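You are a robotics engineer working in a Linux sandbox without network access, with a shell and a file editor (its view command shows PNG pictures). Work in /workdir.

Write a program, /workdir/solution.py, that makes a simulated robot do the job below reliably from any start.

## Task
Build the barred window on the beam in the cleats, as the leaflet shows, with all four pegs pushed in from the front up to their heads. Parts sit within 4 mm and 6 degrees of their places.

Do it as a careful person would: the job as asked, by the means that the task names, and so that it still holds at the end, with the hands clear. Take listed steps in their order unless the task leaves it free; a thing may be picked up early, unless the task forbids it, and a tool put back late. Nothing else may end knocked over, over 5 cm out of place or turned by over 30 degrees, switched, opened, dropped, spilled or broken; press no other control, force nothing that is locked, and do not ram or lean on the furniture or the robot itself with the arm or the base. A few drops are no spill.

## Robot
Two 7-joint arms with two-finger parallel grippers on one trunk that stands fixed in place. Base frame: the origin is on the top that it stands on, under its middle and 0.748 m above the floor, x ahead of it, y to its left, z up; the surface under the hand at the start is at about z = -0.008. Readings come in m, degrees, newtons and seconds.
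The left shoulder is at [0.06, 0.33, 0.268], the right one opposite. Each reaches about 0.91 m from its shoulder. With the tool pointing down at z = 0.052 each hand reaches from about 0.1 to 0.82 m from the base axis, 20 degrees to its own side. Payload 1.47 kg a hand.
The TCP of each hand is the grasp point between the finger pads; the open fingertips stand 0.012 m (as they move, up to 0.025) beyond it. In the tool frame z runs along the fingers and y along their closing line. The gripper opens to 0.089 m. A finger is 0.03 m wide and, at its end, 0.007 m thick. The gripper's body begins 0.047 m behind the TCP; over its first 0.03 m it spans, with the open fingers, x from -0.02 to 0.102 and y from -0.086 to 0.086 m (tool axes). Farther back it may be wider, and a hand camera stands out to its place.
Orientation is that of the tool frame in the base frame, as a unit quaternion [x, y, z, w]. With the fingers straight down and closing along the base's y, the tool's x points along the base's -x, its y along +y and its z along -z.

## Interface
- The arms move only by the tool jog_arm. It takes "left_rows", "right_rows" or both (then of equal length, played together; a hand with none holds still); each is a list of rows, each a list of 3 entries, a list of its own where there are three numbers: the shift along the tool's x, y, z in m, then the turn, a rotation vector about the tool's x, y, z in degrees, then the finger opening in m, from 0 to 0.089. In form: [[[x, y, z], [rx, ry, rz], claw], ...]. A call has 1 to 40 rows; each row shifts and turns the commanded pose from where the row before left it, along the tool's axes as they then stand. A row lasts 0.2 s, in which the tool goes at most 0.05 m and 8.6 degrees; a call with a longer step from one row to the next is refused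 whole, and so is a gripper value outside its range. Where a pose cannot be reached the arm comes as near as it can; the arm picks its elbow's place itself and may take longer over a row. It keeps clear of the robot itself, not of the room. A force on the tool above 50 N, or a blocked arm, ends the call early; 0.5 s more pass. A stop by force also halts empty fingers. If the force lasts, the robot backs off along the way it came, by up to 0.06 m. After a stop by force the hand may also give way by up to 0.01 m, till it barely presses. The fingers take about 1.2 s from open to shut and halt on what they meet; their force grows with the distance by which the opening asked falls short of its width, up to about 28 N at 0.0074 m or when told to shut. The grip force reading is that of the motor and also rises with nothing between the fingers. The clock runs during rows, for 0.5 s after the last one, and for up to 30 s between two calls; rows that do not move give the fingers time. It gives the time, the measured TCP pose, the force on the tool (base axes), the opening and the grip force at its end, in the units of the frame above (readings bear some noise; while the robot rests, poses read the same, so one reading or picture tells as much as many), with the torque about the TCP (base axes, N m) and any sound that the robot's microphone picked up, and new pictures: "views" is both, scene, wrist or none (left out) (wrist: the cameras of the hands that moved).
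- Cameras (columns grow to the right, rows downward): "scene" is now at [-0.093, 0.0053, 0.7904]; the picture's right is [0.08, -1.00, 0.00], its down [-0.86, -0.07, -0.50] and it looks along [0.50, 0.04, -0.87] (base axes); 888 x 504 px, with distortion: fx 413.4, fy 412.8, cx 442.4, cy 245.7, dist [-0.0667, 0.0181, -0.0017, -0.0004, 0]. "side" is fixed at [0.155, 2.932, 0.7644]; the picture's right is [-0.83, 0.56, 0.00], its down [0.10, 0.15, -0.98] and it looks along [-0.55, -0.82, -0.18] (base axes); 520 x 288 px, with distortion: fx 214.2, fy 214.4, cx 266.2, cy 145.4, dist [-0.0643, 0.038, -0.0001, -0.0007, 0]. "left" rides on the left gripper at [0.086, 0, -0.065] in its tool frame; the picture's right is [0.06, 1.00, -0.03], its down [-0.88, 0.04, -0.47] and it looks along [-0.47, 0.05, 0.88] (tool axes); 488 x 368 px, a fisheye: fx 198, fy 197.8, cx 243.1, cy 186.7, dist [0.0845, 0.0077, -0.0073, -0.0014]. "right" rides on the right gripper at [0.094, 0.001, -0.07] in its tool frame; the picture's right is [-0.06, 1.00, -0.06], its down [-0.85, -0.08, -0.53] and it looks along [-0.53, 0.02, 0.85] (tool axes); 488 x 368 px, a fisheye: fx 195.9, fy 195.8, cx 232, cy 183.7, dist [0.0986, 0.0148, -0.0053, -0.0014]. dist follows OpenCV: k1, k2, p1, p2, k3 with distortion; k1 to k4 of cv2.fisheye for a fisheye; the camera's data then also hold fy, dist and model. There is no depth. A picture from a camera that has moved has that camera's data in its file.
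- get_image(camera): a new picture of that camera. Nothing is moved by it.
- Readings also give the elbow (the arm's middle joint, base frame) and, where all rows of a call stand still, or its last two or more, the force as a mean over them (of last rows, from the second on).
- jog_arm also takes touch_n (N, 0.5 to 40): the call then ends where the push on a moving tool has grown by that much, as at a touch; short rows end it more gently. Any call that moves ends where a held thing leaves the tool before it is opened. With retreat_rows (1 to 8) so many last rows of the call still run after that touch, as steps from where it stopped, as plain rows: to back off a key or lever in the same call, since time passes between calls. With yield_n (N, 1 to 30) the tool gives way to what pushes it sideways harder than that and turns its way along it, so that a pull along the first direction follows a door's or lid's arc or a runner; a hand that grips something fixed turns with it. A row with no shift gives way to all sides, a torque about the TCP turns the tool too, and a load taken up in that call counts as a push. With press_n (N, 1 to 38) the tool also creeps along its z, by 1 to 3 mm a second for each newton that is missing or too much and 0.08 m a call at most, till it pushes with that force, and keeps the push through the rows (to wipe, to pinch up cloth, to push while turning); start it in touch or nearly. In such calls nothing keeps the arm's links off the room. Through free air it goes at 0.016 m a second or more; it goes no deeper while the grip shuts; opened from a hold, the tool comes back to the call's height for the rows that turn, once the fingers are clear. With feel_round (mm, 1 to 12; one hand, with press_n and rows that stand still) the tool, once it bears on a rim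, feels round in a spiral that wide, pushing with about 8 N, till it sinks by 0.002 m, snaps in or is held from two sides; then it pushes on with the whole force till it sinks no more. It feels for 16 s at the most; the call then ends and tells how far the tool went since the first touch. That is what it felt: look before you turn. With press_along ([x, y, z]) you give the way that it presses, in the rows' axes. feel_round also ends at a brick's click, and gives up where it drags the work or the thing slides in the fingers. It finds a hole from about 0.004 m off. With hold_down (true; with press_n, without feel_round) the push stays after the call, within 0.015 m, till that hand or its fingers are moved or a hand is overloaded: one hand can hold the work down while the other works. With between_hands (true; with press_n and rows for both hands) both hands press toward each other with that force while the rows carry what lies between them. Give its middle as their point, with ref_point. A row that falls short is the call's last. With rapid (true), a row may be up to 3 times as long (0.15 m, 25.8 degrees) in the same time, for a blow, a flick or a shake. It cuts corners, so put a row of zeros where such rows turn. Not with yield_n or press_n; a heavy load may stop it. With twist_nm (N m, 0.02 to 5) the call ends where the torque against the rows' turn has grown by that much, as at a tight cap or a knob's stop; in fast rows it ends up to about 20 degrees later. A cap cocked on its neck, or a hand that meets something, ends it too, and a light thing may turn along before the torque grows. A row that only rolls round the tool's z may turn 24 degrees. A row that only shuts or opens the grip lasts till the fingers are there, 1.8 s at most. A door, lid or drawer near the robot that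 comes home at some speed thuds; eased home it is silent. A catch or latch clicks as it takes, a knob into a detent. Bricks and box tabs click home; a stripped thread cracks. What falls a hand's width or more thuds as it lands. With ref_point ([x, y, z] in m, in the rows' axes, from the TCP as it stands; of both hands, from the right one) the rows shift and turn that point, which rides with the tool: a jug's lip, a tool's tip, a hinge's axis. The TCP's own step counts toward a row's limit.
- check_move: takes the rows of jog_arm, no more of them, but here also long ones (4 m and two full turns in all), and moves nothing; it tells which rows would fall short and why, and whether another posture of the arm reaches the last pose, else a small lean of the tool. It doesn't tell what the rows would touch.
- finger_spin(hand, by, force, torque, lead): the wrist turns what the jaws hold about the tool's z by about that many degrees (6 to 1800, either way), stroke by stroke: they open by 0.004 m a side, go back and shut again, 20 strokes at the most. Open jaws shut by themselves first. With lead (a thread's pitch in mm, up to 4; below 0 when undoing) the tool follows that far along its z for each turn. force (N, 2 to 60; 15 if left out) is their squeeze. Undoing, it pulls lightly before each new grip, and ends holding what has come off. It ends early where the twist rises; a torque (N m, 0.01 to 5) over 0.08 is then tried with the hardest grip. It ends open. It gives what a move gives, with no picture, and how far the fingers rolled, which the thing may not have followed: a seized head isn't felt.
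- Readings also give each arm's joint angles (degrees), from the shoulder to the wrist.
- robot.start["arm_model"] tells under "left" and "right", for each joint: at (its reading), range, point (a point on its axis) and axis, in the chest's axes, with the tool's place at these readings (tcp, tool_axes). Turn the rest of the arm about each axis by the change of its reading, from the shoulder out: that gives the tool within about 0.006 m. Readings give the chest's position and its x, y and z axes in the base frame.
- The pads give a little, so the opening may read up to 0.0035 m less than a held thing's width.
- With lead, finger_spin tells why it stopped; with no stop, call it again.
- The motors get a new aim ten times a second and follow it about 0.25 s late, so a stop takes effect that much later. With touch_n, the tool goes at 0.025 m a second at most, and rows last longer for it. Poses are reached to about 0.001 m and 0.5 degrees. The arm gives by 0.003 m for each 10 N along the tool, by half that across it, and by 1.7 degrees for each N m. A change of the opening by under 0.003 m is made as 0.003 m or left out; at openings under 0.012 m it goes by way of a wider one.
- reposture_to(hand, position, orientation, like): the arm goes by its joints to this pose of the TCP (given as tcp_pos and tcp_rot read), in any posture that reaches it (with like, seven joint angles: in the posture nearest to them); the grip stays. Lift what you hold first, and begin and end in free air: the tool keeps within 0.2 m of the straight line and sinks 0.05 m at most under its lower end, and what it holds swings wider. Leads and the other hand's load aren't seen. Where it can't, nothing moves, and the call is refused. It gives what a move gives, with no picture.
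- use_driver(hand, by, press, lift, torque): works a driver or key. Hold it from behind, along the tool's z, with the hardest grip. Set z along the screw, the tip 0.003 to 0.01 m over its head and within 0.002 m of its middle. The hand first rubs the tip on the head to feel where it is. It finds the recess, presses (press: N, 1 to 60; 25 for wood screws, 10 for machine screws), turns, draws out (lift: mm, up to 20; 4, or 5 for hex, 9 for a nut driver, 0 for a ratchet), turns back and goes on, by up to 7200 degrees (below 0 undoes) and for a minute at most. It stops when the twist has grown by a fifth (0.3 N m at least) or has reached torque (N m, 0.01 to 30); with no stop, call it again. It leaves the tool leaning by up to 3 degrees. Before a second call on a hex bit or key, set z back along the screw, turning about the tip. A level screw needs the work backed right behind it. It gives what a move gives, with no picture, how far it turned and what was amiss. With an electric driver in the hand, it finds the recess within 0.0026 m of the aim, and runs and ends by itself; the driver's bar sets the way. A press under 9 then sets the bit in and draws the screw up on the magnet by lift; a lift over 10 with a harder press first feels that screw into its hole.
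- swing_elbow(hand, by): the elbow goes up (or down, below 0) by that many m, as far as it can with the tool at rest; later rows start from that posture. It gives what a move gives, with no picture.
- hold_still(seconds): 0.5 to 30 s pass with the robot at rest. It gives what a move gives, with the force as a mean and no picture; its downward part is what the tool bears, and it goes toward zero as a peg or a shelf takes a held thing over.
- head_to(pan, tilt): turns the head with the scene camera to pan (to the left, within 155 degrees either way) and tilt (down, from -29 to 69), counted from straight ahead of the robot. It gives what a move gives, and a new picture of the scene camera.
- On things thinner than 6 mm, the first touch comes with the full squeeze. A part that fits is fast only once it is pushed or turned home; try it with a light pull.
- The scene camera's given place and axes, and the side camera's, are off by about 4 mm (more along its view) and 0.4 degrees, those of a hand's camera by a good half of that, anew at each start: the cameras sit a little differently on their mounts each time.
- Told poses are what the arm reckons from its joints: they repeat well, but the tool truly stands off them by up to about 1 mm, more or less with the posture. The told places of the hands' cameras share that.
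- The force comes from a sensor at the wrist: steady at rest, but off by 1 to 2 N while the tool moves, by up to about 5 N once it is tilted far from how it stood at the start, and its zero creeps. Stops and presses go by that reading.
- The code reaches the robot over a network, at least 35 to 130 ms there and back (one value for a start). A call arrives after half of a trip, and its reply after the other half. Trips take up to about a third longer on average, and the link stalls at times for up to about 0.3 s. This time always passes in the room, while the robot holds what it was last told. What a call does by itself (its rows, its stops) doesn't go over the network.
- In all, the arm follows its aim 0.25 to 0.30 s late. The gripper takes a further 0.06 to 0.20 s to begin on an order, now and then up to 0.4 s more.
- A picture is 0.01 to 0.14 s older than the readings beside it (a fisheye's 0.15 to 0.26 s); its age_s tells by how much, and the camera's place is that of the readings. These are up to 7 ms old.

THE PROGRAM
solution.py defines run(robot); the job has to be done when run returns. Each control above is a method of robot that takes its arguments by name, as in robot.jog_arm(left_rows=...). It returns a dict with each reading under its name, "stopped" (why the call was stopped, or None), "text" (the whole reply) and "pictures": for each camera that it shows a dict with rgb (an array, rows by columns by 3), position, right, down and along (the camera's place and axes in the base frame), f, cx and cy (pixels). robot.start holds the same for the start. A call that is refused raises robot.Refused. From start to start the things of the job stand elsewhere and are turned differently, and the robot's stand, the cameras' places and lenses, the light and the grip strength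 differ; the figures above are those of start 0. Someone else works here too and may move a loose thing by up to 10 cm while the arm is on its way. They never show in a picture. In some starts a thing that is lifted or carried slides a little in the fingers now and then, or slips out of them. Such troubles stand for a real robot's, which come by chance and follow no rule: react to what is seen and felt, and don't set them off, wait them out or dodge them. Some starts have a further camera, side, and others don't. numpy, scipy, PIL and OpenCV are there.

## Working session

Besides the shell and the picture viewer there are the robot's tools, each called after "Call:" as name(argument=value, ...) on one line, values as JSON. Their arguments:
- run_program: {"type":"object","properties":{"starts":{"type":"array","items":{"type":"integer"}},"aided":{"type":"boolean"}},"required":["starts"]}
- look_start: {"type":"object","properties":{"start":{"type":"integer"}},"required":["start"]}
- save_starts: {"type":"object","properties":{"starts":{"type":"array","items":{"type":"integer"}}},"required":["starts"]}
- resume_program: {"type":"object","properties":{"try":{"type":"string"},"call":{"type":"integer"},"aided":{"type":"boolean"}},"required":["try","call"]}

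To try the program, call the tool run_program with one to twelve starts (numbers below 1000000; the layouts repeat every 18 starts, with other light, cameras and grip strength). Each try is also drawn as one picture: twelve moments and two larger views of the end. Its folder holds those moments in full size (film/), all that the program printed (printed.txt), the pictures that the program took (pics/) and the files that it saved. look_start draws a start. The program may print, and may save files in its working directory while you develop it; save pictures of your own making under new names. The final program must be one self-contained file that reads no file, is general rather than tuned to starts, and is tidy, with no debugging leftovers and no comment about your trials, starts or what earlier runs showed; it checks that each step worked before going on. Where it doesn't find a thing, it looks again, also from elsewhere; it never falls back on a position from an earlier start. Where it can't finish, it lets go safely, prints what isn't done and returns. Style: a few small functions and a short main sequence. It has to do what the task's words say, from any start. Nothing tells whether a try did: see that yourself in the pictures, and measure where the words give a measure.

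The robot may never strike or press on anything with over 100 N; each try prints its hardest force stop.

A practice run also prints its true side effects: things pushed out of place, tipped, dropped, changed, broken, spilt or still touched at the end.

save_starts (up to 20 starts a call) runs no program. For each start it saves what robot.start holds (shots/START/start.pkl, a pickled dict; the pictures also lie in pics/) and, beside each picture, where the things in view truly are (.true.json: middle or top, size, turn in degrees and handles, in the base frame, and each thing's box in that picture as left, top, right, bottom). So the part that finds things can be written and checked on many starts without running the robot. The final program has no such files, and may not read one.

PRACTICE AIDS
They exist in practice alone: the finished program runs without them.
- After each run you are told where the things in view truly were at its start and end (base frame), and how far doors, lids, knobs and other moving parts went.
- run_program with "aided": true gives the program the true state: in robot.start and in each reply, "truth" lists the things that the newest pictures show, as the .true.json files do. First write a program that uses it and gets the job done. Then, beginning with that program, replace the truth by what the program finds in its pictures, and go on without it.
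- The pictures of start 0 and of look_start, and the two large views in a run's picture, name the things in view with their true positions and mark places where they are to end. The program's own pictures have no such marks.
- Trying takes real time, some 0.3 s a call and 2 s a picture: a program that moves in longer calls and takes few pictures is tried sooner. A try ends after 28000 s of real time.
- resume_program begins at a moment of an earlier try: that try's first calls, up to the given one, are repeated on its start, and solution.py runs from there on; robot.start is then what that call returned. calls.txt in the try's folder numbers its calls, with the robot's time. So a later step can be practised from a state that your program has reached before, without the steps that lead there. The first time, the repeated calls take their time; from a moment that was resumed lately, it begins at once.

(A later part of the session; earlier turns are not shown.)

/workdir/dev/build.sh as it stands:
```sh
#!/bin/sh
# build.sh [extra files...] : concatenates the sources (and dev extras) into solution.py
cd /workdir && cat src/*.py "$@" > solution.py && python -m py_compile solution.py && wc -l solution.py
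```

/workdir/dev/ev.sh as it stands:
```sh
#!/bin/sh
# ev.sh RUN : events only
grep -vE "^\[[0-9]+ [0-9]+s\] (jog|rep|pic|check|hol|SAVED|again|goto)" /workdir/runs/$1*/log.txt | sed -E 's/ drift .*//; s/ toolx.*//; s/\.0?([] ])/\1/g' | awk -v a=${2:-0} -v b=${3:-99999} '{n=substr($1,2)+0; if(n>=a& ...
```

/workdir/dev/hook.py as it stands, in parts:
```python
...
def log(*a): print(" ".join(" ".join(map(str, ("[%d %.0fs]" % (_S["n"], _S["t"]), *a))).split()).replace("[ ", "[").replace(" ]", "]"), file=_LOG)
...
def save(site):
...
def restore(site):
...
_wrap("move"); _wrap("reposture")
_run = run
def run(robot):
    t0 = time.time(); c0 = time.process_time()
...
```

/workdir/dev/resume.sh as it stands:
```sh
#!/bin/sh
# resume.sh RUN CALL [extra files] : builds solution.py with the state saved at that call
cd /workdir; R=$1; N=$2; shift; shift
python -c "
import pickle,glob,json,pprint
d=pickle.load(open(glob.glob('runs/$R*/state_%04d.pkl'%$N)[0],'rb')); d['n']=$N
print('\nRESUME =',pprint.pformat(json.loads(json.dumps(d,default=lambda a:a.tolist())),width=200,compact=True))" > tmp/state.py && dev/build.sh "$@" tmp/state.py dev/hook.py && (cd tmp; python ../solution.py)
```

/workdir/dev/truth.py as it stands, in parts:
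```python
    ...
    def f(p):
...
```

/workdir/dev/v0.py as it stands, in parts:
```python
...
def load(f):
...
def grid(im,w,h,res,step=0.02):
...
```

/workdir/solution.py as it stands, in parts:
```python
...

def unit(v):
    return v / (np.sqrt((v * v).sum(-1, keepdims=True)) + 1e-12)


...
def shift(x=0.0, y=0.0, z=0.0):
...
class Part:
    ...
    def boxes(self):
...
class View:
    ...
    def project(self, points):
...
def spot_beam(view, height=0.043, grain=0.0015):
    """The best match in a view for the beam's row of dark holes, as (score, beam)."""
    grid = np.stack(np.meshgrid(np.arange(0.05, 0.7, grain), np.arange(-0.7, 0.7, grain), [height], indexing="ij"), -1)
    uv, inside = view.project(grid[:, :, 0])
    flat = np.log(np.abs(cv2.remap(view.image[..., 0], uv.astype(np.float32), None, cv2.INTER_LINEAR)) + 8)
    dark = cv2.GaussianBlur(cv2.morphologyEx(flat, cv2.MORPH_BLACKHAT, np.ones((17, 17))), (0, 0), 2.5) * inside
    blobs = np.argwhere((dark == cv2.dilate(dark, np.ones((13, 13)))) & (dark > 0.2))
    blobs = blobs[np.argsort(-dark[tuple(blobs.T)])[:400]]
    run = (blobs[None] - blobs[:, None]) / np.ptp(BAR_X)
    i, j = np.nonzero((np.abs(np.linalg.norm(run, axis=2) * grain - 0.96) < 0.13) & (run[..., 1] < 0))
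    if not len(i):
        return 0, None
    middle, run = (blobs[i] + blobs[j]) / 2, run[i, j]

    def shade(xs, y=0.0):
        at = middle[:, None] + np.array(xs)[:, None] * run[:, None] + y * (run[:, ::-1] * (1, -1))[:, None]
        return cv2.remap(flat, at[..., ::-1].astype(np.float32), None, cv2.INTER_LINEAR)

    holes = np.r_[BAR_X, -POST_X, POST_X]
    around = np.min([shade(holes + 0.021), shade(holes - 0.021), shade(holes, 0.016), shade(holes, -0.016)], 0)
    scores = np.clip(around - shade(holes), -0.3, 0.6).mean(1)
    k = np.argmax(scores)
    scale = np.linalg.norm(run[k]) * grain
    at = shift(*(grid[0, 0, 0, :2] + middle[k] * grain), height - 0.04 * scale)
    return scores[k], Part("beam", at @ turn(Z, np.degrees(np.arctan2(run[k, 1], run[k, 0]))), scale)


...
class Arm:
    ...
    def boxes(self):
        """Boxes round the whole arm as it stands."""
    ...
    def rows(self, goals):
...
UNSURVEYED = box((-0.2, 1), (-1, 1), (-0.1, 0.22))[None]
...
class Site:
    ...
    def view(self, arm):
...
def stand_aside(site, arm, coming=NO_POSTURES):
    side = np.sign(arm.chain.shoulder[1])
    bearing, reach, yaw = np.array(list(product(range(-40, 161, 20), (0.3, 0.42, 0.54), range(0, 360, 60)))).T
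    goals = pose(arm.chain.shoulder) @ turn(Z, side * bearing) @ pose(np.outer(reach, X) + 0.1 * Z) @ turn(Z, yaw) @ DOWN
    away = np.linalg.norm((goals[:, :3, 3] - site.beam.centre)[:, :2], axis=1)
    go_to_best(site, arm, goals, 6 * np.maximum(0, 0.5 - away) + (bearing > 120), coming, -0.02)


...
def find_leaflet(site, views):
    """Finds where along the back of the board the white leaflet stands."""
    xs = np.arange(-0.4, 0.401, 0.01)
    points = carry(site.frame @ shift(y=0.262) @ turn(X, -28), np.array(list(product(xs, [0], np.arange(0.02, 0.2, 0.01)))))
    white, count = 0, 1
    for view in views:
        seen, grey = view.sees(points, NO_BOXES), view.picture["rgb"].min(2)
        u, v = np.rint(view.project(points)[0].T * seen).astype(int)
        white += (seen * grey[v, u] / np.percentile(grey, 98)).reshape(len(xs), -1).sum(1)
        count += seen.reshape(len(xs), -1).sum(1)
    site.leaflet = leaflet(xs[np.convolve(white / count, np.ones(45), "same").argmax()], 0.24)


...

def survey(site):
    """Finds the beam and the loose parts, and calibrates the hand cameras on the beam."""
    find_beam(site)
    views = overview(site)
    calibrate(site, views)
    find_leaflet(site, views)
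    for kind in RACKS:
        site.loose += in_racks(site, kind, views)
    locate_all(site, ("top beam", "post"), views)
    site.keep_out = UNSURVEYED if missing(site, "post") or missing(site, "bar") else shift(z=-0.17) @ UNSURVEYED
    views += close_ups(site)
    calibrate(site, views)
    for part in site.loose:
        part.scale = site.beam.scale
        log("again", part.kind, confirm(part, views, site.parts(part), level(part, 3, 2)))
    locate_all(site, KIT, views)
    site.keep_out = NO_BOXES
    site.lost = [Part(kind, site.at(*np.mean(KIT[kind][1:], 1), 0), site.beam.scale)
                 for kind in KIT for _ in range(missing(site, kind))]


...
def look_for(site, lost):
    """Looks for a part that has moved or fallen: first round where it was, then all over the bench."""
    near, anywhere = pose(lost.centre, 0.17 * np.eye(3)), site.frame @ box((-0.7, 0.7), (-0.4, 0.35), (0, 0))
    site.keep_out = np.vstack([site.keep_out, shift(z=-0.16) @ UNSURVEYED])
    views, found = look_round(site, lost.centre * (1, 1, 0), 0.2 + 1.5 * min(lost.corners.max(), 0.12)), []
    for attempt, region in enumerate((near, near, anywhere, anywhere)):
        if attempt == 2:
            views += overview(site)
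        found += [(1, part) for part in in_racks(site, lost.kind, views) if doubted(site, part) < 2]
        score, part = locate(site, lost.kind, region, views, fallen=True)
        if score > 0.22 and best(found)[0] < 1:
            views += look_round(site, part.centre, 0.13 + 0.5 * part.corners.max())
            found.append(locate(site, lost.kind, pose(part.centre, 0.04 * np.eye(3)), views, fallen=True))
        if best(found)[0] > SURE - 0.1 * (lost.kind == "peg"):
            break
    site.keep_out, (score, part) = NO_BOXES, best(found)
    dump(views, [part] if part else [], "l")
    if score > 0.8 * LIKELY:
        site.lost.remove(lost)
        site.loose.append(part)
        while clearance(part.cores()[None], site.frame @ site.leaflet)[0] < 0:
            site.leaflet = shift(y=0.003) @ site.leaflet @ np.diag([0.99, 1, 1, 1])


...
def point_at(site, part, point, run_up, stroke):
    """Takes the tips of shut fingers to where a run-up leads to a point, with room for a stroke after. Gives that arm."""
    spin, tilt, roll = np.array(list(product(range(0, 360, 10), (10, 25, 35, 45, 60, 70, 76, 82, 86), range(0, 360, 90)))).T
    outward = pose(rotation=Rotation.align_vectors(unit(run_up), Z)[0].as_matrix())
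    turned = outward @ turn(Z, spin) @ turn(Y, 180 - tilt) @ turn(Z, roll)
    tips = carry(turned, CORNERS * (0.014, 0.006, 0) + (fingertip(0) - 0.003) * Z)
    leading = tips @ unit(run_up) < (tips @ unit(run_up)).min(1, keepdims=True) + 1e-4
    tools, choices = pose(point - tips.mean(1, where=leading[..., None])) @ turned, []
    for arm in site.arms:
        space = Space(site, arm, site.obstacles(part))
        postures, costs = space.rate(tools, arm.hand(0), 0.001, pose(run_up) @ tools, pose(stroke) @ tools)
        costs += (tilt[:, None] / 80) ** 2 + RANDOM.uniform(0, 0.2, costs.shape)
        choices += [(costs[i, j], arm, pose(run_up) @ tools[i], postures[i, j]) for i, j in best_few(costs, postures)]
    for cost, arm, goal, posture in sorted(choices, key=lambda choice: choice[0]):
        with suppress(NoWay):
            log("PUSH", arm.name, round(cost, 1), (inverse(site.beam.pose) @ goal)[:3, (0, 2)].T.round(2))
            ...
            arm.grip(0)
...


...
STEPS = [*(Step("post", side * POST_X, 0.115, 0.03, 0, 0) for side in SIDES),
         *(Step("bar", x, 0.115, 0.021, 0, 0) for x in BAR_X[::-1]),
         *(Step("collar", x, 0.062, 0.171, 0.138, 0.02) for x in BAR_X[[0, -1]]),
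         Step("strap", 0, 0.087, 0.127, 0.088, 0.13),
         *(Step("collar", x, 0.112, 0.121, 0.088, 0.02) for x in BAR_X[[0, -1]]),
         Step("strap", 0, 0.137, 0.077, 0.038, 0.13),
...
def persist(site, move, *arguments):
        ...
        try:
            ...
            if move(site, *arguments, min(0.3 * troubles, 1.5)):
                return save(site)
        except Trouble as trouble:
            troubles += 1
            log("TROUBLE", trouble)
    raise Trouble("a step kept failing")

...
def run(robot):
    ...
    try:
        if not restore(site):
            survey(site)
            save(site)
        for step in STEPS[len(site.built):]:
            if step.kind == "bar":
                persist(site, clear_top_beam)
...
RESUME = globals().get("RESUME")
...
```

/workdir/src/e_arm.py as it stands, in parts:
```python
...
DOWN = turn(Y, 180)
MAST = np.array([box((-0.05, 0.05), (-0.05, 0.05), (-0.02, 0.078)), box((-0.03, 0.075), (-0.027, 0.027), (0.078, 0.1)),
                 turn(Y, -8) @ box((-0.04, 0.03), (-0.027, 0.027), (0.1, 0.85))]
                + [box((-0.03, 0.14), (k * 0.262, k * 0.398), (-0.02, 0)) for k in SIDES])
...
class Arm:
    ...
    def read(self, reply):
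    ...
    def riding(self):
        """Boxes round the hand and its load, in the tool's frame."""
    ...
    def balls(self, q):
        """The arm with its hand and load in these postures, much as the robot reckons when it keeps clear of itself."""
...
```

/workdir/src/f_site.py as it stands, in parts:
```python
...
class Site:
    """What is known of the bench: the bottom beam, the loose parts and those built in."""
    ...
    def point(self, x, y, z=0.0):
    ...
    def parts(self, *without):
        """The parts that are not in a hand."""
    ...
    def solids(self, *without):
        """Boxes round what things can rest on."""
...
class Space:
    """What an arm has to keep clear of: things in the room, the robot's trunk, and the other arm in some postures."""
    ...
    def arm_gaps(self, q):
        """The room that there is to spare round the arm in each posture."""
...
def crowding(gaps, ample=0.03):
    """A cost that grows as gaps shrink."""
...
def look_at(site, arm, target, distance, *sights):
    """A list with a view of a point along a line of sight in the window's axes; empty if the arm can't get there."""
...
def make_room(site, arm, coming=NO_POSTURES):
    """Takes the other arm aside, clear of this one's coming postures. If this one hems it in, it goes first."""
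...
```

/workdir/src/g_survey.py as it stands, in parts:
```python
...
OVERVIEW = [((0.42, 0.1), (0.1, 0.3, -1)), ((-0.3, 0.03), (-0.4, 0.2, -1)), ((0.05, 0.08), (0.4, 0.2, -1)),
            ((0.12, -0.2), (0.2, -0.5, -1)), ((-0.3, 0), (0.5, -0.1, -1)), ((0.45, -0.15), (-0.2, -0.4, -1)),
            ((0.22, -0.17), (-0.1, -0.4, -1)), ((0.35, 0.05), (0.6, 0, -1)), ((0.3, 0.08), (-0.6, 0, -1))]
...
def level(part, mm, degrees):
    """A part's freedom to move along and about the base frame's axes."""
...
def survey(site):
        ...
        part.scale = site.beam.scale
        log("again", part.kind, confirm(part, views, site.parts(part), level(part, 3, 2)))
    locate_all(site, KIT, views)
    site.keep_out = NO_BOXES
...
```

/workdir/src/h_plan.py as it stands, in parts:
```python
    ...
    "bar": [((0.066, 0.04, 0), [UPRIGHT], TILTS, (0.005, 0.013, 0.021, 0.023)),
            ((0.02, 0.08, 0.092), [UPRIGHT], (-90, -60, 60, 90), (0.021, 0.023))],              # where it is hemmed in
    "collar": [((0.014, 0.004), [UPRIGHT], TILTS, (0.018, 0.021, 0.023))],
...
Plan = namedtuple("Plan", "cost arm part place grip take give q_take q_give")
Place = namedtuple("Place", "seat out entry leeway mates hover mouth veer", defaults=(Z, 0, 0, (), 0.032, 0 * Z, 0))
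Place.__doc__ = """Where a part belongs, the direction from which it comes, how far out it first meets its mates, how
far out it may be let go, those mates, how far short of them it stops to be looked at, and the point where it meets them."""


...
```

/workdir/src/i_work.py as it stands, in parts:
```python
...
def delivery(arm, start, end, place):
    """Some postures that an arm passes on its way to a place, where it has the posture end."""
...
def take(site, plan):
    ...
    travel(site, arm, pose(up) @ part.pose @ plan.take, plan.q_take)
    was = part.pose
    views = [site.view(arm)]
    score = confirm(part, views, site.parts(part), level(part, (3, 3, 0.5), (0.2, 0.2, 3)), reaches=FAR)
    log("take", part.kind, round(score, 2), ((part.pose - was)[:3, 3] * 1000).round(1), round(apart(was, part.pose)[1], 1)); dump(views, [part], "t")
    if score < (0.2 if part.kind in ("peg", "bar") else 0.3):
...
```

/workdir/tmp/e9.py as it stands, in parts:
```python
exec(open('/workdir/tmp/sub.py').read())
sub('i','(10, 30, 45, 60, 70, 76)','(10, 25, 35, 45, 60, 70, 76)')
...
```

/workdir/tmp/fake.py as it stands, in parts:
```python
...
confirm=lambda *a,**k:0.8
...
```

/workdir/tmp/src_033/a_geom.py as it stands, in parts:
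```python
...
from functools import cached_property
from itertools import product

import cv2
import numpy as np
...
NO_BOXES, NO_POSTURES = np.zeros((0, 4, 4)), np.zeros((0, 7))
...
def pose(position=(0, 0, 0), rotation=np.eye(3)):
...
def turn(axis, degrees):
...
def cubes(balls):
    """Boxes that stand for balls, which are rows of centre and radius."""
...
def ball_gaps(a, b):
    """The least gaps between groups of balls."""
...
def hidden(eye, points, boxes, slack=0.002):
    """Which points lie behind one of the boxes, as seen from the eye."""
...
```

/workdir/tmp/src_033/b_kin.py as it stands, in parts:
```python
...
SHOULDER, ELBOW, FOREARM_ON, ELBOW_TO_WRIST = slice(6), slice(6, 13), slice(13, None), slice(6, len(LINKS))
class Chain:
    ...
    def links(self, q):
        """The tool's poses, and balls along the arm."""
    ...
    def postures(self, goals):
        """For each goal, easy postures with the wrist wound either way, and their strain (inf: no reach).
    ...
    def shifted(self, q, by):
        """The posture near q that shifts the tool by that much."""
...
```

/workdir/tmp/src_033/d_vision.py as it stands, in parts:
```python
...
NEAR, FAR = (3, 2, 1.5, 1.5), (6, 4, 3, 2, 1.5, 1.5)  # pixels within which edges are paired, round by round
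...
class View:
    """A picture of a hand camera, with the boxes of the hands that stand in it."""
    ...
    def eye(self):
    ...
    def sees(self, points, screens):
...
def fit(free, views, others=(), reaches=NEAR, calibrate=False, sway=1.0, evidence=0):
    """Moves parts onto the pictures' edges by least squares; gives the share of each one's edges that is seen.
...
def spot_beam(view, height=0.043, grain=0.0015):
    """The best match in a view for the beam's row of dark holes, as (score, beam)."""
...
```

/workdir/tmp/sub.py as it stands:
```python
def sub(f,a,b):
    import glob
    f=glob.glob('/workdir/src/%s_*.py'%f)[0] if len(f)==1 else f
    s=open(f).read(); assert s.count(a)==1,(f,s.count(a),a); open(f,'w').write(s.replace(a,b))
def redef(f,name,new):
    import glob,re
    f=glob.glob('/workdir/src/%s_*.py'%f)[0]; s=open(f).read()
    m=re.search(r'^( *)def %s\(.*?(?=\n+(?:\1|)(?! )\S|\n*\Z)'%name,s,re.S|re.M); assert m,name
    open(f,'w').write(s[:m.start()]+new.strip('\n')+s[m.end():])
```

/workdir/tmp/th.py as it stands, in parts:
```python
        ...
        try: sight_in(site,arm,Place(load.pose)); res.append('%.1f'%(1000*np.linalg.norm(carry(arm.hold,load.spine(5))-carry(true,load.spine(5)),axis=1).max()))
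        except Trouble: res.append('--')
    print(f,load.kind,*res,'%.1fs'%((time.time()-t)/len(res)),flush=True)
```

```bash
cd /workdir; dev/build.sh dev/hook.py; cat > tmp/an.py <<'E'
exec(open('/workdir/dev/lib.py').read())
out,start=pickle.load(open('runs/034_start91/probe.pkl','rb'))
site=Site(types.SimpleNamespace(start=start)); arm=site.arms[0]
T=np.array([o[5] for o in out]); P=np.array([o[:5] for o in out]); ok=np.array(['no clear' not in str(o[6]) for o in out])
print(ok.mean(),T[0].round(2),P[0],out[0][6])
q,s=arm.chain.postures(T); j=s.argmin(1); q=q[np.arange(len(q)),j]; fin=np.isfinite(s.min(1))
B=arm.balls(q); sp=Space(site,arm,MAST)
def sep(f):
    o=np.argsort(f[fin]); k=ok[fin][o]; err=np.cumsum(k)+((~k).sum()-np.cumsum(~k)); i=err.argmin(); return err[i],f[fin][o][i].round(4)
print('fin',fin.sum(),'ok&~fin',(ok&~fin).sum(),'model',sep(sp.arm_gaps(q)),'q4',sep(-np.degrees(q[:,3])))
for i in range(9,B.shape[1]):
    print(i,'stem',sep(ball_gaps(B[:,i:i+1],arm.stem)),'shoulder',sep(ball_gaps(B[:,i:i+1],B[:,SHOULDER])),'S',sep(np.linalg.norm(B[:,i,:3]-arm.chain.shoulder,axis=1)))
for r in (0,90,180,270): print(r,ok[P[:,4]==r].mean())
E
OMP_NUM_THREADS=1 python tmp/an.py
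```

```text
1942 solution.py
0.416 [[ 0.93  0.18  0.32  0.21]
 [ 0.37 -0.45 -0.81  0.34]
 [-0.    0.87 -0.49  0.04]
 [ 0.    0.    0.    1.  ]] [  0.1482   0.0417  29.2292 -21.4381 270.    ] row 1 (row 1: joint 2, 7 at its end (1 is at the shoulder); short by 0.229 m and 102.0 degrees; another posture of the arm reaches the last pose)
fin 498 ok&~fin 0 model (np.int64(90), np.float64(0.0243)) q4 (np.int64(190), np.float64(-164.025))
9 stem (np.int64(206), np.float64(0.2044)) shoulder (np.int64(181), np.float64(0.0849)) S (np.int64(207), np.float64(0.2984))
10 stem (np.int64(207), np.float64(0.2118)) shoulder (np.int64(197), np.float64(0.0969)) S (np.int64(208), np.float64(0.3058))
11 stem (np.int64(189), np.float64(0.1954)) shoulder (np.int64(166), np.float64(0.1038)) S (np.int64(190), np.float64(0.2917))
12 stem (np.int64(189), np.float64(0.1714)) shoulder (np.int64(161), np.float64(0.076)) S (np.int64(190), np.float64(0.2659))
13 stem (np.int64(190), np.float64(0.1379)) shoulder (np.int64(161), np.float64(0.066)) S (np.int64(190), np.float64(0.2335))
14 stem (np.int64(190), np.float64(0.1162)) shoulder (np.int64(161), np.float64(0.0775)) S (np.int64(190), np.float64(0.2135))
15 stem (np.int64(190), np.float64(0.1098)) shoulder (np.int64(162), np.float64(0.1094)) S (np.int64(190), np.float64(0.2093))
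16 stem (np.int64(187), np.float64(0.1219)) shoulder (np.int64(164), np.float64(0.1255)) S (np.int64(190), np.float64(0.2219))
17 stem (np.int64(192), np.float64(0.1102)) shoulder (np.int64(169), np.float64(0.1156)) S (np.int64(192), np.float64(0.2056))
18 stem (np.int64(141), np.float64(0.1487)) shoulder (np.int64(147), np.float64(0.1628)) S (np.int64(155), np.float64(0.2528))
19 stem (np.int64(131), np.float64(0.1213)) shoulder (np.int64(142), np.float64(0.1421)) S (np.int64(150), np.float64(0.2324))
20 stem (np.int64(106), np.float64(0.087)) shoulder (np.int64(134), np.float64(0.1416)) S (np.int64(145), np.float64(0.2312))
21 stem (np.int64(92), np.float64(0.0733)) shoulder (np.int64(125), np.float64(0.135)) S (np.int64(137), np.float64(0.2309))
22 stem (np.int64(169), np.float64(0.1358)) shoulder (np.int64(107), np.float64(0.1881)) S (np.int64(136), np.float64(0.2676))
23 stem (np.int64(147), np.float64(0.0452)) shoulder (np.int64(190), np.float64(0.2052)) S (np.int64(184), np.float64(0.2785))
24 stem (np.int64(117), np.float64(0.0711)) shoulder (np.int64(131), np.float64(0.1571)) S (np.int64(129), np.float64(0.2497))
25 stem (np.int64(132), np.float64(0.0666)) shoulder (np.int64(158), np.float64(0.1718)) S (np.int64(147), np.float64(0.2676))
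26 stem (np.int64(94), np.float64(0.1411)) shoulder (np.int64(124), np.float64(0.124)) S (np.int64(116), np.float64(0.1878))
0 0.25
90 0.26229508196721313
180 0.24
270 0.8712121212121212
```

```bash
cd /workdir && cat > tmp/an2.py <<'E'
exec(open('/workdir/dev/lib.py').read())
from scipy.optimize import minimize
out,start=pickle.load(open('runs/034_start91/probe.pkl','rb'))
site=Site(types.SimpleNamespace(start=start)); arm=site.arms[0]
T=np.array([o[5] for o in out]); P=np.array([o[:5] for o in out]); ok=np.array(['no clear' not in str(o[6]) for o in out])
q,s=arm.chain.postures(T); j=s.argmin(1); q=q[np.arange(len(q)),j]
for r in (0,90,180,270):
    m=P[:,4]==r; A=np.c_[(P[m,:4]-(0.14,0.047,40,0))*(1000,1000,1,1),np.ones(m.sum())]; y=2*ok[m]-1
    w=minimize(lambda w:np.logaddexp(0,-y*(A@w)).sum()+1e-3*w@w,np.zeros(5)).x
    print(r,'toolx',T[m][:,:3,0].mean(0).round(1),'z',T[m][:,:3,2].mean(0).round(1),'n',m.sum(),'err',(y*(A@w)<0).sum(),'d,z,el,veer,1:',(w/abs(w[0])).round(2))
    print('   q',np.degrees(q[m][np.argsort(np.abs(A@w))[:3]]).round())
print(P[1],T[1][:3,2])
E
OMP_NUM_THREADS=1 python tmp/an2.py
```

```text
0 toolx [ 0.1 -0.7  0.7] z [ 0.1 -0.7 -0.7] n 196 err 5 d,z,el,veer,1: [ 1.    0.21 -0.19  0.85 -9.64]
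   q [[ -66.   10.   15.  159.   28.   68. -171.]
 [ -55.    0.   -1.  166.   38.   67. -170.]
 [ -36.  -23.   -7.  176.   32.   56. -154.]]
90 toolx [-1.  -0.1 -0. ] z [ 0.1 -0.7 -0.7] n 122 err 0 d,z,el,veer,1: [ 1.   -0.04 -1.59  3.55 -4.85]
   q [[-42. -18.  -1. 174.  28.  59. 108.]
 [-42. -29.   7. 178.  28.  60. 112.]
 [-54.   1.  -0. 166.  33.  65.  98.]]
180 toolx [-0.1  0.6 -0.7] z [ 0.1 -0.7 -0.6] n 50 err 0 d,z,el,veer,1: [ 1.    0.23 -0.14  1.1  -9.43]
   q [[-56.   4.   1. 163.  34.  70.   9.]
 [-51.   5.   1. 162.  30.  69.   8.]
 [-55. -10.   1. 172.  43.  64.  16.]]
270 toolx [ 1.   0.1 -0. ] z [ 0.1 -0.7 -0.7] n 132 err 1 d,z,el,veer,1: [ 1.   -0.08 -0.64  1.47 39.53]
   q [[-103.  -48.   65.  178.   61.   87.  -93.]
 [ -61.  -14.   -0.  176.   32.   61.  -78.]
 [ -63.  -18.    4.  178.   32.   62.  -77.]]
[  0.1648   0.0502  49.8849  -3.5168 270.    ] [ 0.0395 -0.6431 -0.7648]
```

```bash
cd /workdir && dev/resume.sh 033_start91 955
```

```text
2049 solution.py
```

Call:
resume_program(try="033_start91", call=955)

```text
start 91: the program ran to its end; ended at 2299 s after 615 calls; force stops 1, the hardest at 56 N; side effects: none; picture: runs/035_start91/film.png
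truly, at the start (base frame, m): teak window post middle [0.471, -0.131, 0.022], turned -158.0 degrees; teak window post middle [0.347, -0.284, 0.013], turned -72.0 degrees; grey window bar middle [0.209, 0.535, 0.1], turned 138.0 degrees; grey window bar middle [0.271, 0.536, 0.1], turned 149.0 degrees; grey window bar middle [0.334, 0.537, 0.1], turned -171.0 degrees; grey window bar middle [0.21, 0.468, 0.1], turned 156.0 degrees; grey window bar middle [0.272, 0.469, 0.1], turned -47.0 degrees; grey window bar middle [0.335, 0.47, 0.1], turned 96.0 degrees; black bar collar middle [0.198, -0.049, 0.025], turned 160.0 degrees; black bar collar middle [0.082, -0.033, 0.017], turned 142.0 degrees; black tie strap middle [0.435, 0.317, 0.021], turned 87.0 degrees; black bar collar middle [0.179, -0.242, 0.025], turned 72.0 degrees; black bar collar middle [0.265, -0.187, 0.025], turned 132.0 degrees; black tie strap middle [0.441, 0.024, 0.021], turned -90.0 degrees; teak top beam middle [0.375, 0.17, 0.023], turned 86.0 degrees; bamboo peg middle [0.202, 0.255, 0.012], turned -102.0 degrees
truly, at the end (base frame, m): teak window post middle [0.283, 0.007, 0.115], turned -89.0 degrees; teak window post middle [0.278, 0.324, 0.115], turned 91.0 degrees; grey window bar middle [0.279, 0.228, 0.114], turned 135.0 degrees; grey window bar middle [0.28, 0.186, 0.114], turned 46.0 degrees; grey window bar middle [0.279, 0.269, 0.114], turned 84.0 degrees; grey window bar middle [0.28, 0.145, 0.114], turned 165.0 degrees; grey window bar middle [0.282, 0.063, 0.114], turned -96.0 degrees; grey window bar middle [0.281, 0.104, 0.114], turned 78.0 degrees; black bar collar middle [0.279, 0.269, 0.064], turned 77.0 degrees; black bar collar middle [0.283, 0.063, 0.112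], turned -91.0 degrees; black tie strap middle [0.281, 0.166, 0.136], turned 91.0 degrees; black bar collar middle [0.279, 0.269, 0.112], turned 68.0 degrees; black bar collar middle [0.282, 0.063, 0.064], turned 122.0 degrees; black tie strap middle [0.281, 0.166, 0.088], turned -89.0 degrees; teak top beam middle [0.28, 0.166, 0.206], turned 91.0 degrees; bamboo peg middle [0.269, 0.324, 0.028], turned -89.0 degrees
built 19 calls 1569 robot 2299s real 1248s cpu 78s
```

```bash
cd /workdir && dev/build.sh dev/hook.py; dev/ev.sh 035_start91 | grep -v "locate\|sight\|take" | cut -c1-120; (K=0 OMP_NUM_THREADS=1 timeout 550 python tmp/fake.py 033_start80 3 > tmp/f1.txt 2>&1 &  K=13 OMP_NUM_THREADS=1 timeout 550 python tmp/fake.py 1 4 7 9 14 17 > tmp/f2.txt 2>&1; wait); cat tmp/f1.txt tmp/f2.txt
```

```text
1942 solution.py
[958 1575s] PLAN peg left cost 9.5 from [-0.095 -0.097 0.006] to [-0.493 -0.063 -0.001] tilts 25 25
[981 1618s] PLAN peg left cost 4.7 from [-0.493 -0.062 0] to [-0.159 -0.032 0.023] tilts 52 52
[1017 1685s] NOWAY right [88 31 -2 128 28 -23 -13] [0.03 0.017]
[1039 1705s] out 21.2 of 46 goal 21 15
[1068 1730s] NOWAY right [86 25 -3 122 -103 31 136] [0.03 0.028]
[1071 1735s] BOARD 0.74 [-0.4 0.5] 0.02
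[1071 1735s] SEEN peg 0.65 [0.5 -20.8 -0.5] [0.8 -0.8 1.2]
[1071 1735s] PUSH left 2.8 [[-0.05 1 0.05] [0.75 0.07 -0.65]]
[1149 1815s] BOARD 0.52 [0.8 1.8] 0.0
[1149 1815s] SEEN peg 0.7 [0.3 0.1 -0.4] [0.7 -1 0.6]
[1149 1815s] PLAN peg right cost 4.4 from [0.1 -0.104 0.008] to [0.159 -0.032 0.023] tilts 50 52
[1191 1866s] out 16.9 of 46 goal 21 15
[1205 1887s] BOARD 0.71 [0 1.8] 0.29
[1205 1887s] SEEN peg 0.75 [1.2 -16.2 0.7] [-0.3 1.7 2.1]
[1205 1887s] PUSH right 1.2 [[-0.87 -0 -0.49] [0.43 0.5 -0.75]]
[1280 1965s] BOARD 0.68 [-0.1 0.8] 0.26
[1280 1965s] SEEN peg 0.76 [0.2 -0.1 0.1] [0.2 -0.4 0.9]
[1280 1965s] PLAN peg right cost 3.4 from [0.044 -0.097 0.007] to [-0.159 -0.032 0.198] tilts 15 12
[1286 1981s] NOWAY right [81 15 -4 138 -31 21 81] [0.03 0.027]
[1286 1981s] TROUBLE there is no free way
[1286 1981s] PLAN peg right cost 3.7 from [-0.004 -0.082 0.008] to [-0.159 -0.032 0.198] tilts 9 0
[1337 2046s] out 7.6 of 46 goal 6 15
[1348 2061s] BOARD 0.5 [0.9 -0.4] 0.13
[1348 2061s] SEEN peg 0.67 [0.4 -18.4 -0.8] [2.4 1.2 0.5]
[1348 2061s] PUSH left 1.4 [[0.21 0.97 0.12] [-0.85 0.24 -0.48]]
[1452 2158s] BOARD 0.65 [-0.2 0.4] 0.03
[1452 2158s] SEEN peg 0.72 [1.3 0.8 -0] [1.3 1.6 -0.3]
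[1452 2158s] PLAN peg right cost 2.1 from [0.044 -0.097 0.007] to [0.159 -0.032 0.198] tilts 15 12
[1455 2165s] NOWAY right [81 15 -4 138 -31 21 81] [0.03 0.026]
[1455 2165s] TROUBLE there is no free way
[1455 2165s] PLAN peg right cost 2.4 from [0.044 -0.097 0.007] to [0.159 -0.032 0.198] tilts 15 12
[1513 2227s] out 9.4 of 46 goal 8 16
[1521 2237s] BOARD 0.66 [1 0.8] 0.27
[1521 2237s] SEEN peg 0.64 [0.8 -21.1 -2.1] [1.9 -0.3 0.5]
[1521 2237s] PUSH left 0.9 [[-0.51 0 -0.86] [0.49 0.82 -0.29]]
[1562 2290s] BOARD 0.5 [-0.6 0.7] 0.35
[1562 2290s] SEEN peg 0.7 [1.1 2.4 -0.4] [1.5 0.5 -0.1]
033_start80 n=19: | 5ba L0.2(0,0)x | 6ba L0.2(0,0) STOP | 15pe L7.3(50,52,g1.3)~10 NRx | 17pe L3.7(12,12) NL !there is no free way L4.3(14,90) 104s
3 n=19: | 6ba L0.2(1,0) NR 98s
1 n=6: | 13st L2.1(0,0)stop !no strap can be gripped L1.9(6,0) | 15pe L12.9(26,25,g2.2)stop L4.5(52,52,g1.3) NR~5 | 16pe R4.4(52,52,g1.3)~6 NRx NR NR NR | 17pe R3.5(14,0) | 18pe R2.1(10,12)~4  71s
4 n=6: | 14to !no top beam can be gripped !no top beam can be gripped !no top beam can be gripped FAIL | 15pe L6.8(54,52,g1.9)~6 NRxx | 16pe R6.1(51,52,g1.3) NR !the peg can't be brought to its place as it is held R8.1(52,52,g1.3) NR !the peg can't be brought to its place as it is held L9.1(1,0)stop L7.6(52,52,g1.3)xx NL NLx | 17pe R2.7(12,12)~6 NR | 18pe R2.4(11,12)x NR 121s
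7 n=6: | 13st R1.8(0,0)stop !no strap can be gripped R2.0(2,0) | 16pe R6.1(52,52,g1.3)~13 NL~9 NL~13 | 17pe L2.3(13,12)x | 18pe L4.5(26,25,g2.2) NR NR NR NR NR NR NR NR 95s
9 n=6: | 15pe L3.2(11,12)xx | 16pe R7.4(19,20)stop R4.5(52,52,g1.3) NL NL NL NL~5 NR | 18pe R4.2(15,0)xx 84s
14 n=6: | 15pe R3.8(12,12) | 16pe R4.4(13,12) | 17pe R2.6(1,0)x 47s
17 n=6: | 14to !no top beam can be gripped !no top beam can be gripped !no top beam can be gripped FAIL | 15pe L4.9(50,52,g1.3)~6 NR~9 NR~7 NL~6 NRx | 16pe R3.7(13,12)xx | 17pe L4.2(17,12) | 18pe R2.6(1,0)xx 75s
```

View /workdir/runs/035_start91/film.png

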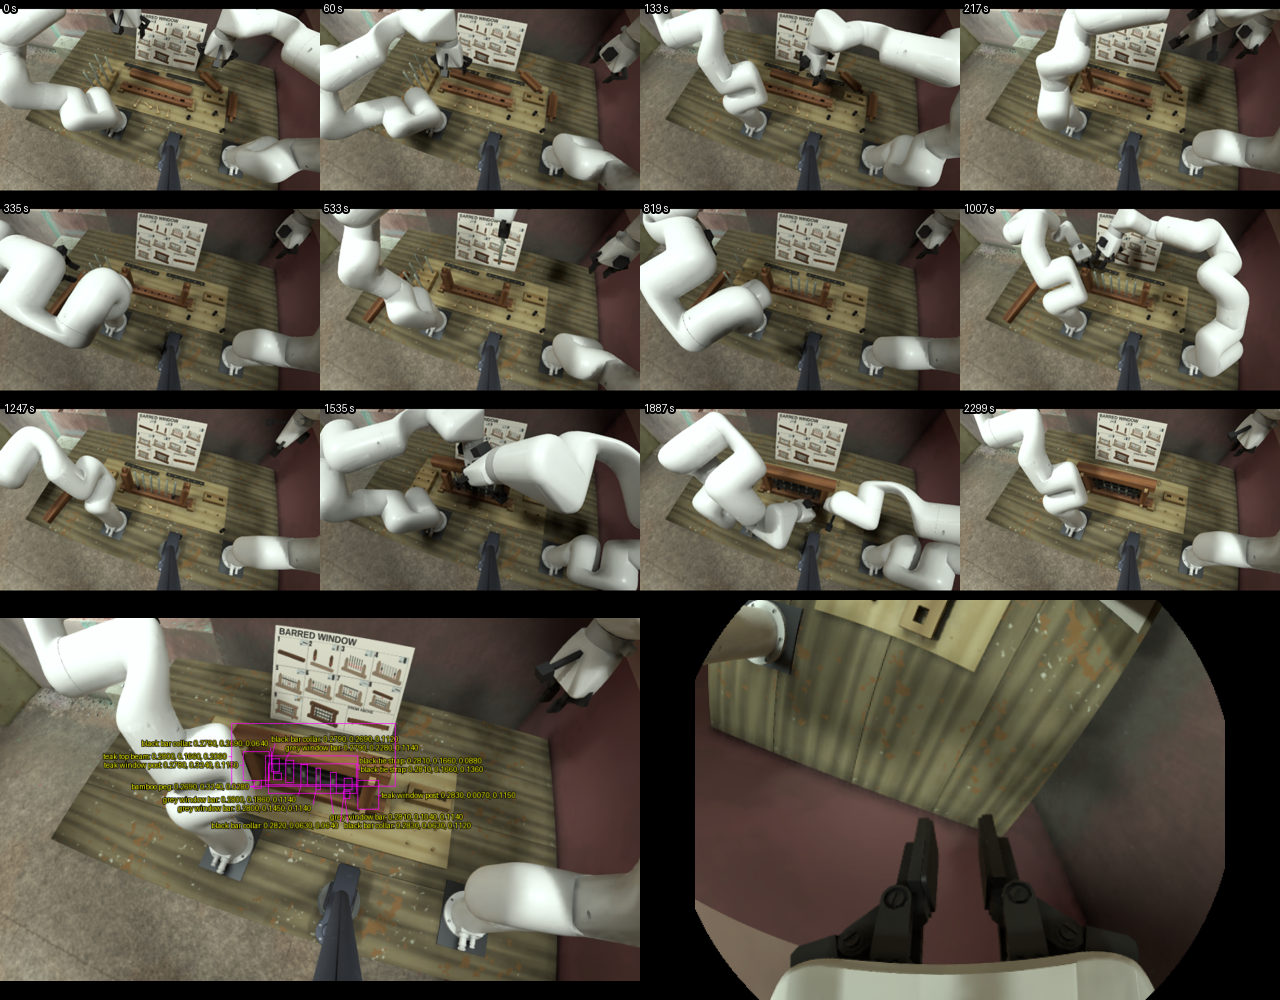

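```bash
cd /workdir; grep -h -B1 -A0 "Error" runs/02[5-9]*/printed.txt runs/03*/printed.txt | grep Error | sort | uniq -c; cat > tmp/ed.py <<'E'
exec(open('/workdir/tmp/sub.py').read())
sub('i',"""    spin, tilt, roll = np.array(list(product(range(0, 360, 10), (10, 25, 35, 45, 60, 70, 76, 82, 86), range(0, 360, 90)))).T
""","""    spin, tilt, roll = grid(range(0, 360, 5), (10, 25, 35, 45, 60, 70, 76, 81, 85), range(0, 360, 90)).T
""")
sub('a',"""def unit(v):""","""def grid(*values):
    \"\"\"All combinations of the values, as rows.\"\"\"
    return np.array(list(product(*values)))


def unit(v):""")
sub('f',"np.array(list(product(range(-40, 161, 20), (0.3, 0.42, 0.54), range(0, 360, 60)))).T","grid(range(-40, 161, 20), (0.3, 0.42, 0.54), range(0, 360, 60)).T")
sub('g',"np.array(list(product(xs, [0], np.arange(0.02, 0.2, 0.01))))","grid(xs, [0], np.arange(0.02, 0.2, 0.01))")
sub('d',"""    grid = np.stack(np.meshgrid(np.arange(0.05, 0.7, grain), np.arange(-0.7, 0.7, grain), [height], indexing="ij"), -1)
    uv, inside = view.project(grid[:, :, 0])
""","""    xs, ys = np.arange(0.05, 0.7, grain), np.arange(-0.7, 0.7, grain)
    uv, inside = view.project(np.stack(np.broadcast_arrays(xs[:, None], ys, height), -1))
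""")
sub('d',"(grid[0, 0, 0, :2] + middle[k] * grain)","((xs[0], ys[0]) + middle[k] * grain)")
sub('g',"""    site.keep_out = np.vstack([site.keep_out, shift(z=-0.16) @ UNSURVEYED])
""","""    site.keep_out = np.vstack([site.keep_out, shift(z=-0.16) @ UNSURVEYED] + [lost.boxes()] * (lost in site.doubted))
""")
sub('k',"""                return save(site)
""","""                return
""")
sub('k',"""        except Trouble as trouble:
            troubles += 1
            log("TROUBLE", trouble)
""","""        except Trouble:
            troubles += 1
            log("TROUBLE", sys.exc_info()[1])
""")
sub('k',"""        if not restore(site):
            survey(site)
            save(site)
        for step in STEPS[len(site.built):]:
""","""        survey(site)
        for step in STEPS:
""")
s=open('/workdir/dev/hook.py').read()
if '_persist' not in s:
    s=s.replace("_run = run\n","""_survey, _persist = survey, persist
def survey(site):
    if not restore(site): _survey(site); save(site)
def persist(site, move, *a):
    if (STEPS.index(a[0]) < len(site.built)) if a else len(site.built) > 7: return
    _persist(site, move, *a); save(site)
_run = run
""")
    open('/workdir/dev/hook.py','w').write(s)
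E
python tmp/ed.py; cat > dev/final.sh <<'E'
#!/bin/sh
# the finished program, without the development calls, into $1
cat /workdir/src/*.py | grep -vE '^ *(log|note|dump|logplan)\(' > ${1:-/workdir/solution.py}
E
chmod +x dev/final.sh; dev/final.sh tmp/final.py; awk 'length>120{print FILENAME":"FNR": "$0}' tmp/final.py; python -m pyflakes tmp/final.py 2>&1 | head; grep -nE "\b(log|note|dump|logplan|save|restore)\(" tmp/final.py
```

```text
      8 RuntimeError: no progress
      8 globals().get("LIMIT", 700): raise RuntimeError("no progress")
tmp/final.py:627:     weights = np.array([view.sees(points, screens) / (0.6 + (np.linalg.norm(points - view.eye[:3, 3], axis=1) / 0.4) ** 2)
tmp/final.py:700:         position, rotation, force, self.torque, self.opening, joints = (np.array(reply[f"{self.name}_{key}"]) for key in (
tmp/final.py:736:         return np.vstack([self.column, cubes(self.chain.links(self.q[None])[1][0]), self.pose @ self.hand(self.opening)])
tmp/final.py:805:             self.read(self.robot.reposture_to(hand=self.name, position=goal[:3, 3].tolist(), like=np.degrees(q).tolist(),
tmp/final.py:851:         return np.vstack([MAST, self.keep_out] + ([self.solids(*without), self.frame @ self.leaflet] if self.beam else []))
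tmp/final.py:1017:             costs[fine] += 3 * crowding(np.minimum(ball_gaps(arm.balls(postures[fine])[:, ELBOW], space.balls), 0.2), 0.2)
tmp/final.py:1032:     penalties = (1.5 * np.abs(np.linalg.norm(rays, axis=1) / distance - 1) + 4 * (1 - unit(rays) @ unit(sights).T).min(1)
tmp/final.py:1037:         penalties[near] += 2.5 * (hidden(point, points[0] - rays[near], screens) | hidden(arm.mount[:3, 3], local, arm.riding()))
tmp/final.py:1053:     goals = pose(arm.chain.shoulder) @ turn(Z, side * bearing) @ pose(np.outer(reach, X) + 0.1 * Z) @ turn(Z, yaw) @ DOWN
tmp/final.py:1073: RACKS = {"bar": list(product((-0.316, -0.386), (-0.065, 0, 0.065), [0.1])), "post": [(x, 0.083, 0.106) for x in (0.32, 0.389)]}
tmp/final.py:1098:     return sum((look_at(site, site.arms[spot[0] > 0.15], site.point(*spot), 0.36, sight) for spot, sight in OVERVIEW), [])
tmp/final.py:1231:              ((0,), turn(Z, [0, 90]), (-90, 90), (0.03, 0.0335, 0.035))],                       # where it lies against a rack
tmp/final.py:1252: far out it may be let go, those mates, how far short of them it stops to be looked at, and the point where it meets them."""
tmp/final.py:1395:     make_room(site, arm, np.vstack([plan.q_take, delivery(arm, arm.chain.shifted(plan.q_take, up), plan.q_give, plan.place)]))
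tmp/final.py:1600:     """Takes the tips of shut fingers to where a run-up leads to a point, with room for a stroke after. Gives that arm."""
tmp/final.py:1674:         return fit([(beam, *level(beam, (6, 6, 0), (0, 0, 2)))], views, site.parts(site.beam), (9, *FAR))[0] - back, beam
python3.13: No module named pyflakes
430:        tints = np.log(smooth + 4) @ np.float32([[1 / 3, 1, 0], [1 / 3, -1, 1], [1 / 3, 0, -1]])
582:    flat = np.log(np.abs(cv2.remap(view.image[..., 0], uv.astype(np.float32), None, cv2.INTER_LINEAR)) + 8)
```

```bash
cd /workdir && cat > tmp/ed.py <<'E'
exec(open('/workdir/tmp/sub.py').read())
sub('d',"""    weights = np.array([view.sees(points, screens) / (0.6 + (np.linalg.norm(points - view.eye[:3, 3], axis=1) / 0.4) ** 2)
""","""    weights = np.array([view.sees(points, screens) / (0.6 + ((points - view.eye[:3, 3]) ** 2).sum(1) / 0.4 ** 2)
""")
sub('e',"""        position, rotation, force, self.torque, self.opening, joints = (np.array(reply[f"{self.name}_{key}"]) for key in (
            "tcp_pos", "tcp_rot", "wrist_force", "wrist_torque", "opening", "joint angles"))
""","""        keys = "tcp_pos", "tcp_rot", "wrist_force", "wrist_torque", "opening", "joint angles"
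        position, rotation, force, self.torque, self.opening, joints = (
            np.array(reply[f"{self.name}_{key}"]) for key in keys)
""")
sub('e',"""        return np.vstack([self.column, cubes(self.chain.links(self.q[None])[1][0]), self.pose @ self.hand(self.opening)])
""","""        links = self.chain.links(self.q[None])[1][0]
        return np.vstack([self.column, cubes(links), self.pose @ self.hand(self.opening)])
""")
sub('e',"""            self.read(self.robot.reposture_to(hand=self.name, position=goal[:3, 3].tolist(), like=np.degrees(q).tolist(),
                                              orientation=Rotation.from_matrix(goal[:3, :3]).as_quat().tolist()))
""","""            self.read(self.robot.reposture_to(
                hand=self.name, position=goal[:3, 3].tolist(), like=np.degrees(q).tolist(),
                orientation=Rotation.from_matrix(goal[:3, :3]).as_quat().tolist()))
""")
sub('f',"""        return np.vstack([MAST, self.keep_out] + ([self.solids(*without), self.frame @ self.leaflet] if self.beam else []))
""","""        known = [self.solids(*without), self.frame @ self.leaflet] if self.beam else []
        return np.vstack([MAST, self.keep_out, *known])
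""")
sub('f',"""            costs[fine] += 3 * crowding(np.minimum(ball_gaps(arm.balls(postures[fine])[:, ELBOW], space.balls), 0.2), 0.2)
""","""            elbow_room = ball_gaps(arm.balls(postures[fine])[:, ELBOW], space.balls)
            costs[fine] += 3 * crowding(np.minimum(elbow_room, 0.2), 0.2)
""")
sub('f',"""    penalties = (1.5 * np.abs(np.linalg.norm(rays, axis=1) / distance - 1) + 4 * (1 - unit(rays) @ unit(sights).T).min(1)
""","""    penalties = (1.5 * np.abs(np.linalg.norm(rays, axis=1) / distance - 1)
                 + 4 * (1 - unit(rays) @ unit(sights).T).min(1)
""")
sub('f',"""        penalties[near] += 2.5 * (hidden(point, points[0] - rays[near], screens) | hidden(arm.mount[:3, 3], local, arm.riding()))
""","""        behind_hand = hidden(arm.mount[:3, 3], local, arm.riding())
        penalties[near] += 2.5 * (behind_hand | hidden(point, points[0] - rays[near], screens))
""")
sub('f',"""    goals = pose(arm.chain.shoulder) @ turn(Z, side * bearing) @ pose(np.outer(reach, X) + 0.1 * Z) @ turn(Z, yaw) @ DOWN
""","""    spots = pose(arm.chain.shoulder) @ turn(Z, side * bearing) @ pose(np.outer(reach, X) + 0.1 * Z)
    goals = spots @ turn(Z, yaw) @ DOWN
""")
sub('g',"""RACKS = {"bar": list(product((-0.316, -0.386), (-0.065, 0, 0.065), [0.1])), "post": [(x, 0.083, 0.106) for x in (0.32, 0.389)]}""",
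"""RACKS = {"bar": grid((-0.316, -0.386), (-0.065, 0, 0.065), [0.1]), "post": grid((0.32, 0.389), [0.083], [0.106])}""")
sub('g',"""    return sum((look_at(site, site.arms[spot[0] > 0.15], site.point(*spot), 0.36, sight) for spot, sight in OVERVIEW), [])
""","""    \"\"\"Views of the whole bench.\"\"\"
    return [view for spot, sight in OVERVIEW
            for view in look_at(site, site.arms[spot[0] > 0.15], site.point(*spot), 0.36, sight)]
""")
sub('h',"(0.03, 0.0335, 0.035))],                       # where it lies against a rack","(0.03, 0.0335, 0.035))],                       # lying against a rack")
sub('h',"# where it is hemmed in","# hemmed in")
sub('h','''Place = namedtuple("Place", "seat out entry leeway mates hover mouth veer", defaults=(Z, 0, 0, (), 0.032, 0 * Z, 0))
Place.__doc__ = """Where a part belongs, the direction from which it comes, how far out it first meets its mates, how
far out it may be let go, those mates, how far short of them it stops to be looked at, and the point where it meets them."""
''','''

class Place(NamedTuple):
    """Where a part is to go, and how it gets there."""
    seat: np.ndarray            # its pose when it is home
    out: np.ndarray = Z         # the direction from which it comes
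    entry: float = 0            # how far out it first meets its mates
    leeway: float = 0           # how far out it may be let go
    mates: list = ()            # the built-in parts that it goes on or in
    hover: float = 0.032        # how far short of them it stops to be looked at
    mouth: np.ndarray = 0 * Z   # the point where it meets them
    veer: float = 0             # degrees by which the hand is turned aside until then
''')
sub('a',"from itertools import product\n","from itertools import product\nfrom typing import NamedTuple\n")
sub('i',"""    make_room(site, arm, np.vstack([plan.q_take, delivery(arm, arm.chain.shifted(plan.q_take, up), plan.q_give, plan.place)]))
""","""    onward = delivery(arm, arm.chain.shifted(plan.q_take, up), plan.q_give, plan.place)
    make_room(site, arm, np.vstack([plan.q_take, onward]))
""")
sub('i',"""    was = part.pose
    views = [site.view(arm)]
""","""    views = [site.view(arm)]
    log("pic", was := part.pose * 1 if 0 else "") if 0 else None; was = part.pose
""".replace("""log("pic", was := part.pose * 1 if 0 else "") if 0 else None; was = part.pose""","""log("pic"); was = part.pose"""))
sub('i','''"""Takes the tips of shut fingers to where a run-up leads to a point, with room for a stroke after. Gives that arm."""''','''"""Takes shut fingertips to where a run-up leads to a point, with room for a stroke after. Gives that arm."""''')
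sub('k',"""        return fit([(beam, *level(beam, (6, 6, 0), (0, 0, 2)))], views, site.parts(site.beam), (9, *FAR))[0] - back, beam
""","""        free = [(beam, *level(beam, (6, 6, 0), (0, 0, 2)))]
        return fit(free, views, site.parts(site.beam), (9, *FAR))[0] - back, beam
""")
sub('g',"""        log("again", part.kind, confirm(part, views, site.parts(part), level(part, 3, 2)))
""","""        confirm(part, views, site.parts(part), level(part, 3, 2))
""")
E
python tmp/ed.py; dev/final.sh tmp/final.py; awk 'length>120{print FNR": "$0}' tmp/final.py; grep -nE '^ *(log|note|dump|logplan)\(' src/*.py | cut -c1-100; (cd tmp && python final.py); dev/build.sh dev/hook.py; K=16 OMP_NUM_THREADS=1 timeout 550 python tmp/fake.py 3; python - <<'E'
exec(open('/workdir/dev/lib.py').read())
for s in (0,5):
    st=pickle.load(open('/workdir/shots/%d/start.pkl'%s,'rb')); site=Site(types.SimpleNamespace(start=st))
    for a in site.arms:
        sc,b=spot_beam(View(st['pictures'][a.name],a,NO_BOXES)); print(round(sc,2),b.centre)
E
```

```text
src/f_site.py:183:    log("NOWAY", arm.name, np.degrees(posture).round(), space.arm_gaps(np.array([a
src/f_site.py:211:                log("goto", arm.name, "%.1f %.1f" % (costs[i, j], penalties[tried[
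src/g_survey.py:91:    log("locate", kind, round(best(found)[0], 2), best(found)[1] and (inverse(sit
src/g_survey.py:159:    dump(views, [part] if part else [], "l")
src/i_work.py:18:    log("pic"); was = part.pose
src/i_work.py:20:    log("take", part.kind, round(score, 2), ((part.pose - was)[:3, 3] * 1000).round
src/i_work.py:138:    note(site, views, [arm.load.moved(arm.pose @ hold), site.beam, *mates], arm, a
src/i_work.py:150:        log("length", round(1000 * (inverse(arm.pose @ arm.hold) @ on_beam)[2, 3],
src/i_work.py:199:    log("out", round(out * 1000, 1), "of", round(place.entry * 1000), "goal", roun
src/i_work.py:210:            log("NO WATCHER")
src/i_work.py:238:            log("PUSH", arm.name, round(cost, 1), (inverse(site.beam.pose) @ goal)
src/k_main.py:37:    log("BOARD", round(support, 2), ((inverse(site.beam.pose) @ beam.pose)[:2, 3] *
src/k_main.py:51:    log("SEEN", part.kind, round(support, 2), views and ((inverse(place.seat) @ see
src/k_main.py:102:    logplan(site, plan)
src/k_main.py:182:            log("TROUBLE", sys.exc_info()[1])
1973 solution.py
3 n=3: | 17pe R1.8(2,0)x 27s
0.6 [0.3035 0.0613 0.0067]
0.6 [0.2975 0.0545 0.0064]
0.6 [ 0.353 -0.163  0.005]
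0.53 [ 0.356  -0.1622  0.0048]
```

```bash
cd /workdir && rm -rf tmp/src_036 && cp -r src tmp/src_036 && df -h /workdir | tail -1 && tail -3 solution.py | cut -c1-80 && grep -c "^RESUME =" solution.py
```

```text
/dev/vda        252G  5.8G   76G   8% /
    except Exception: log(traceback.format_exc()); print(traceback.format_exc()[
    print("built", len(_S["site"].built), "calls %d robot %.0fs real %.0fs cpu %
    if _S["truth"]: pickle.dump(_S["truth"], open("truth.pkl", "wb"))
1
```

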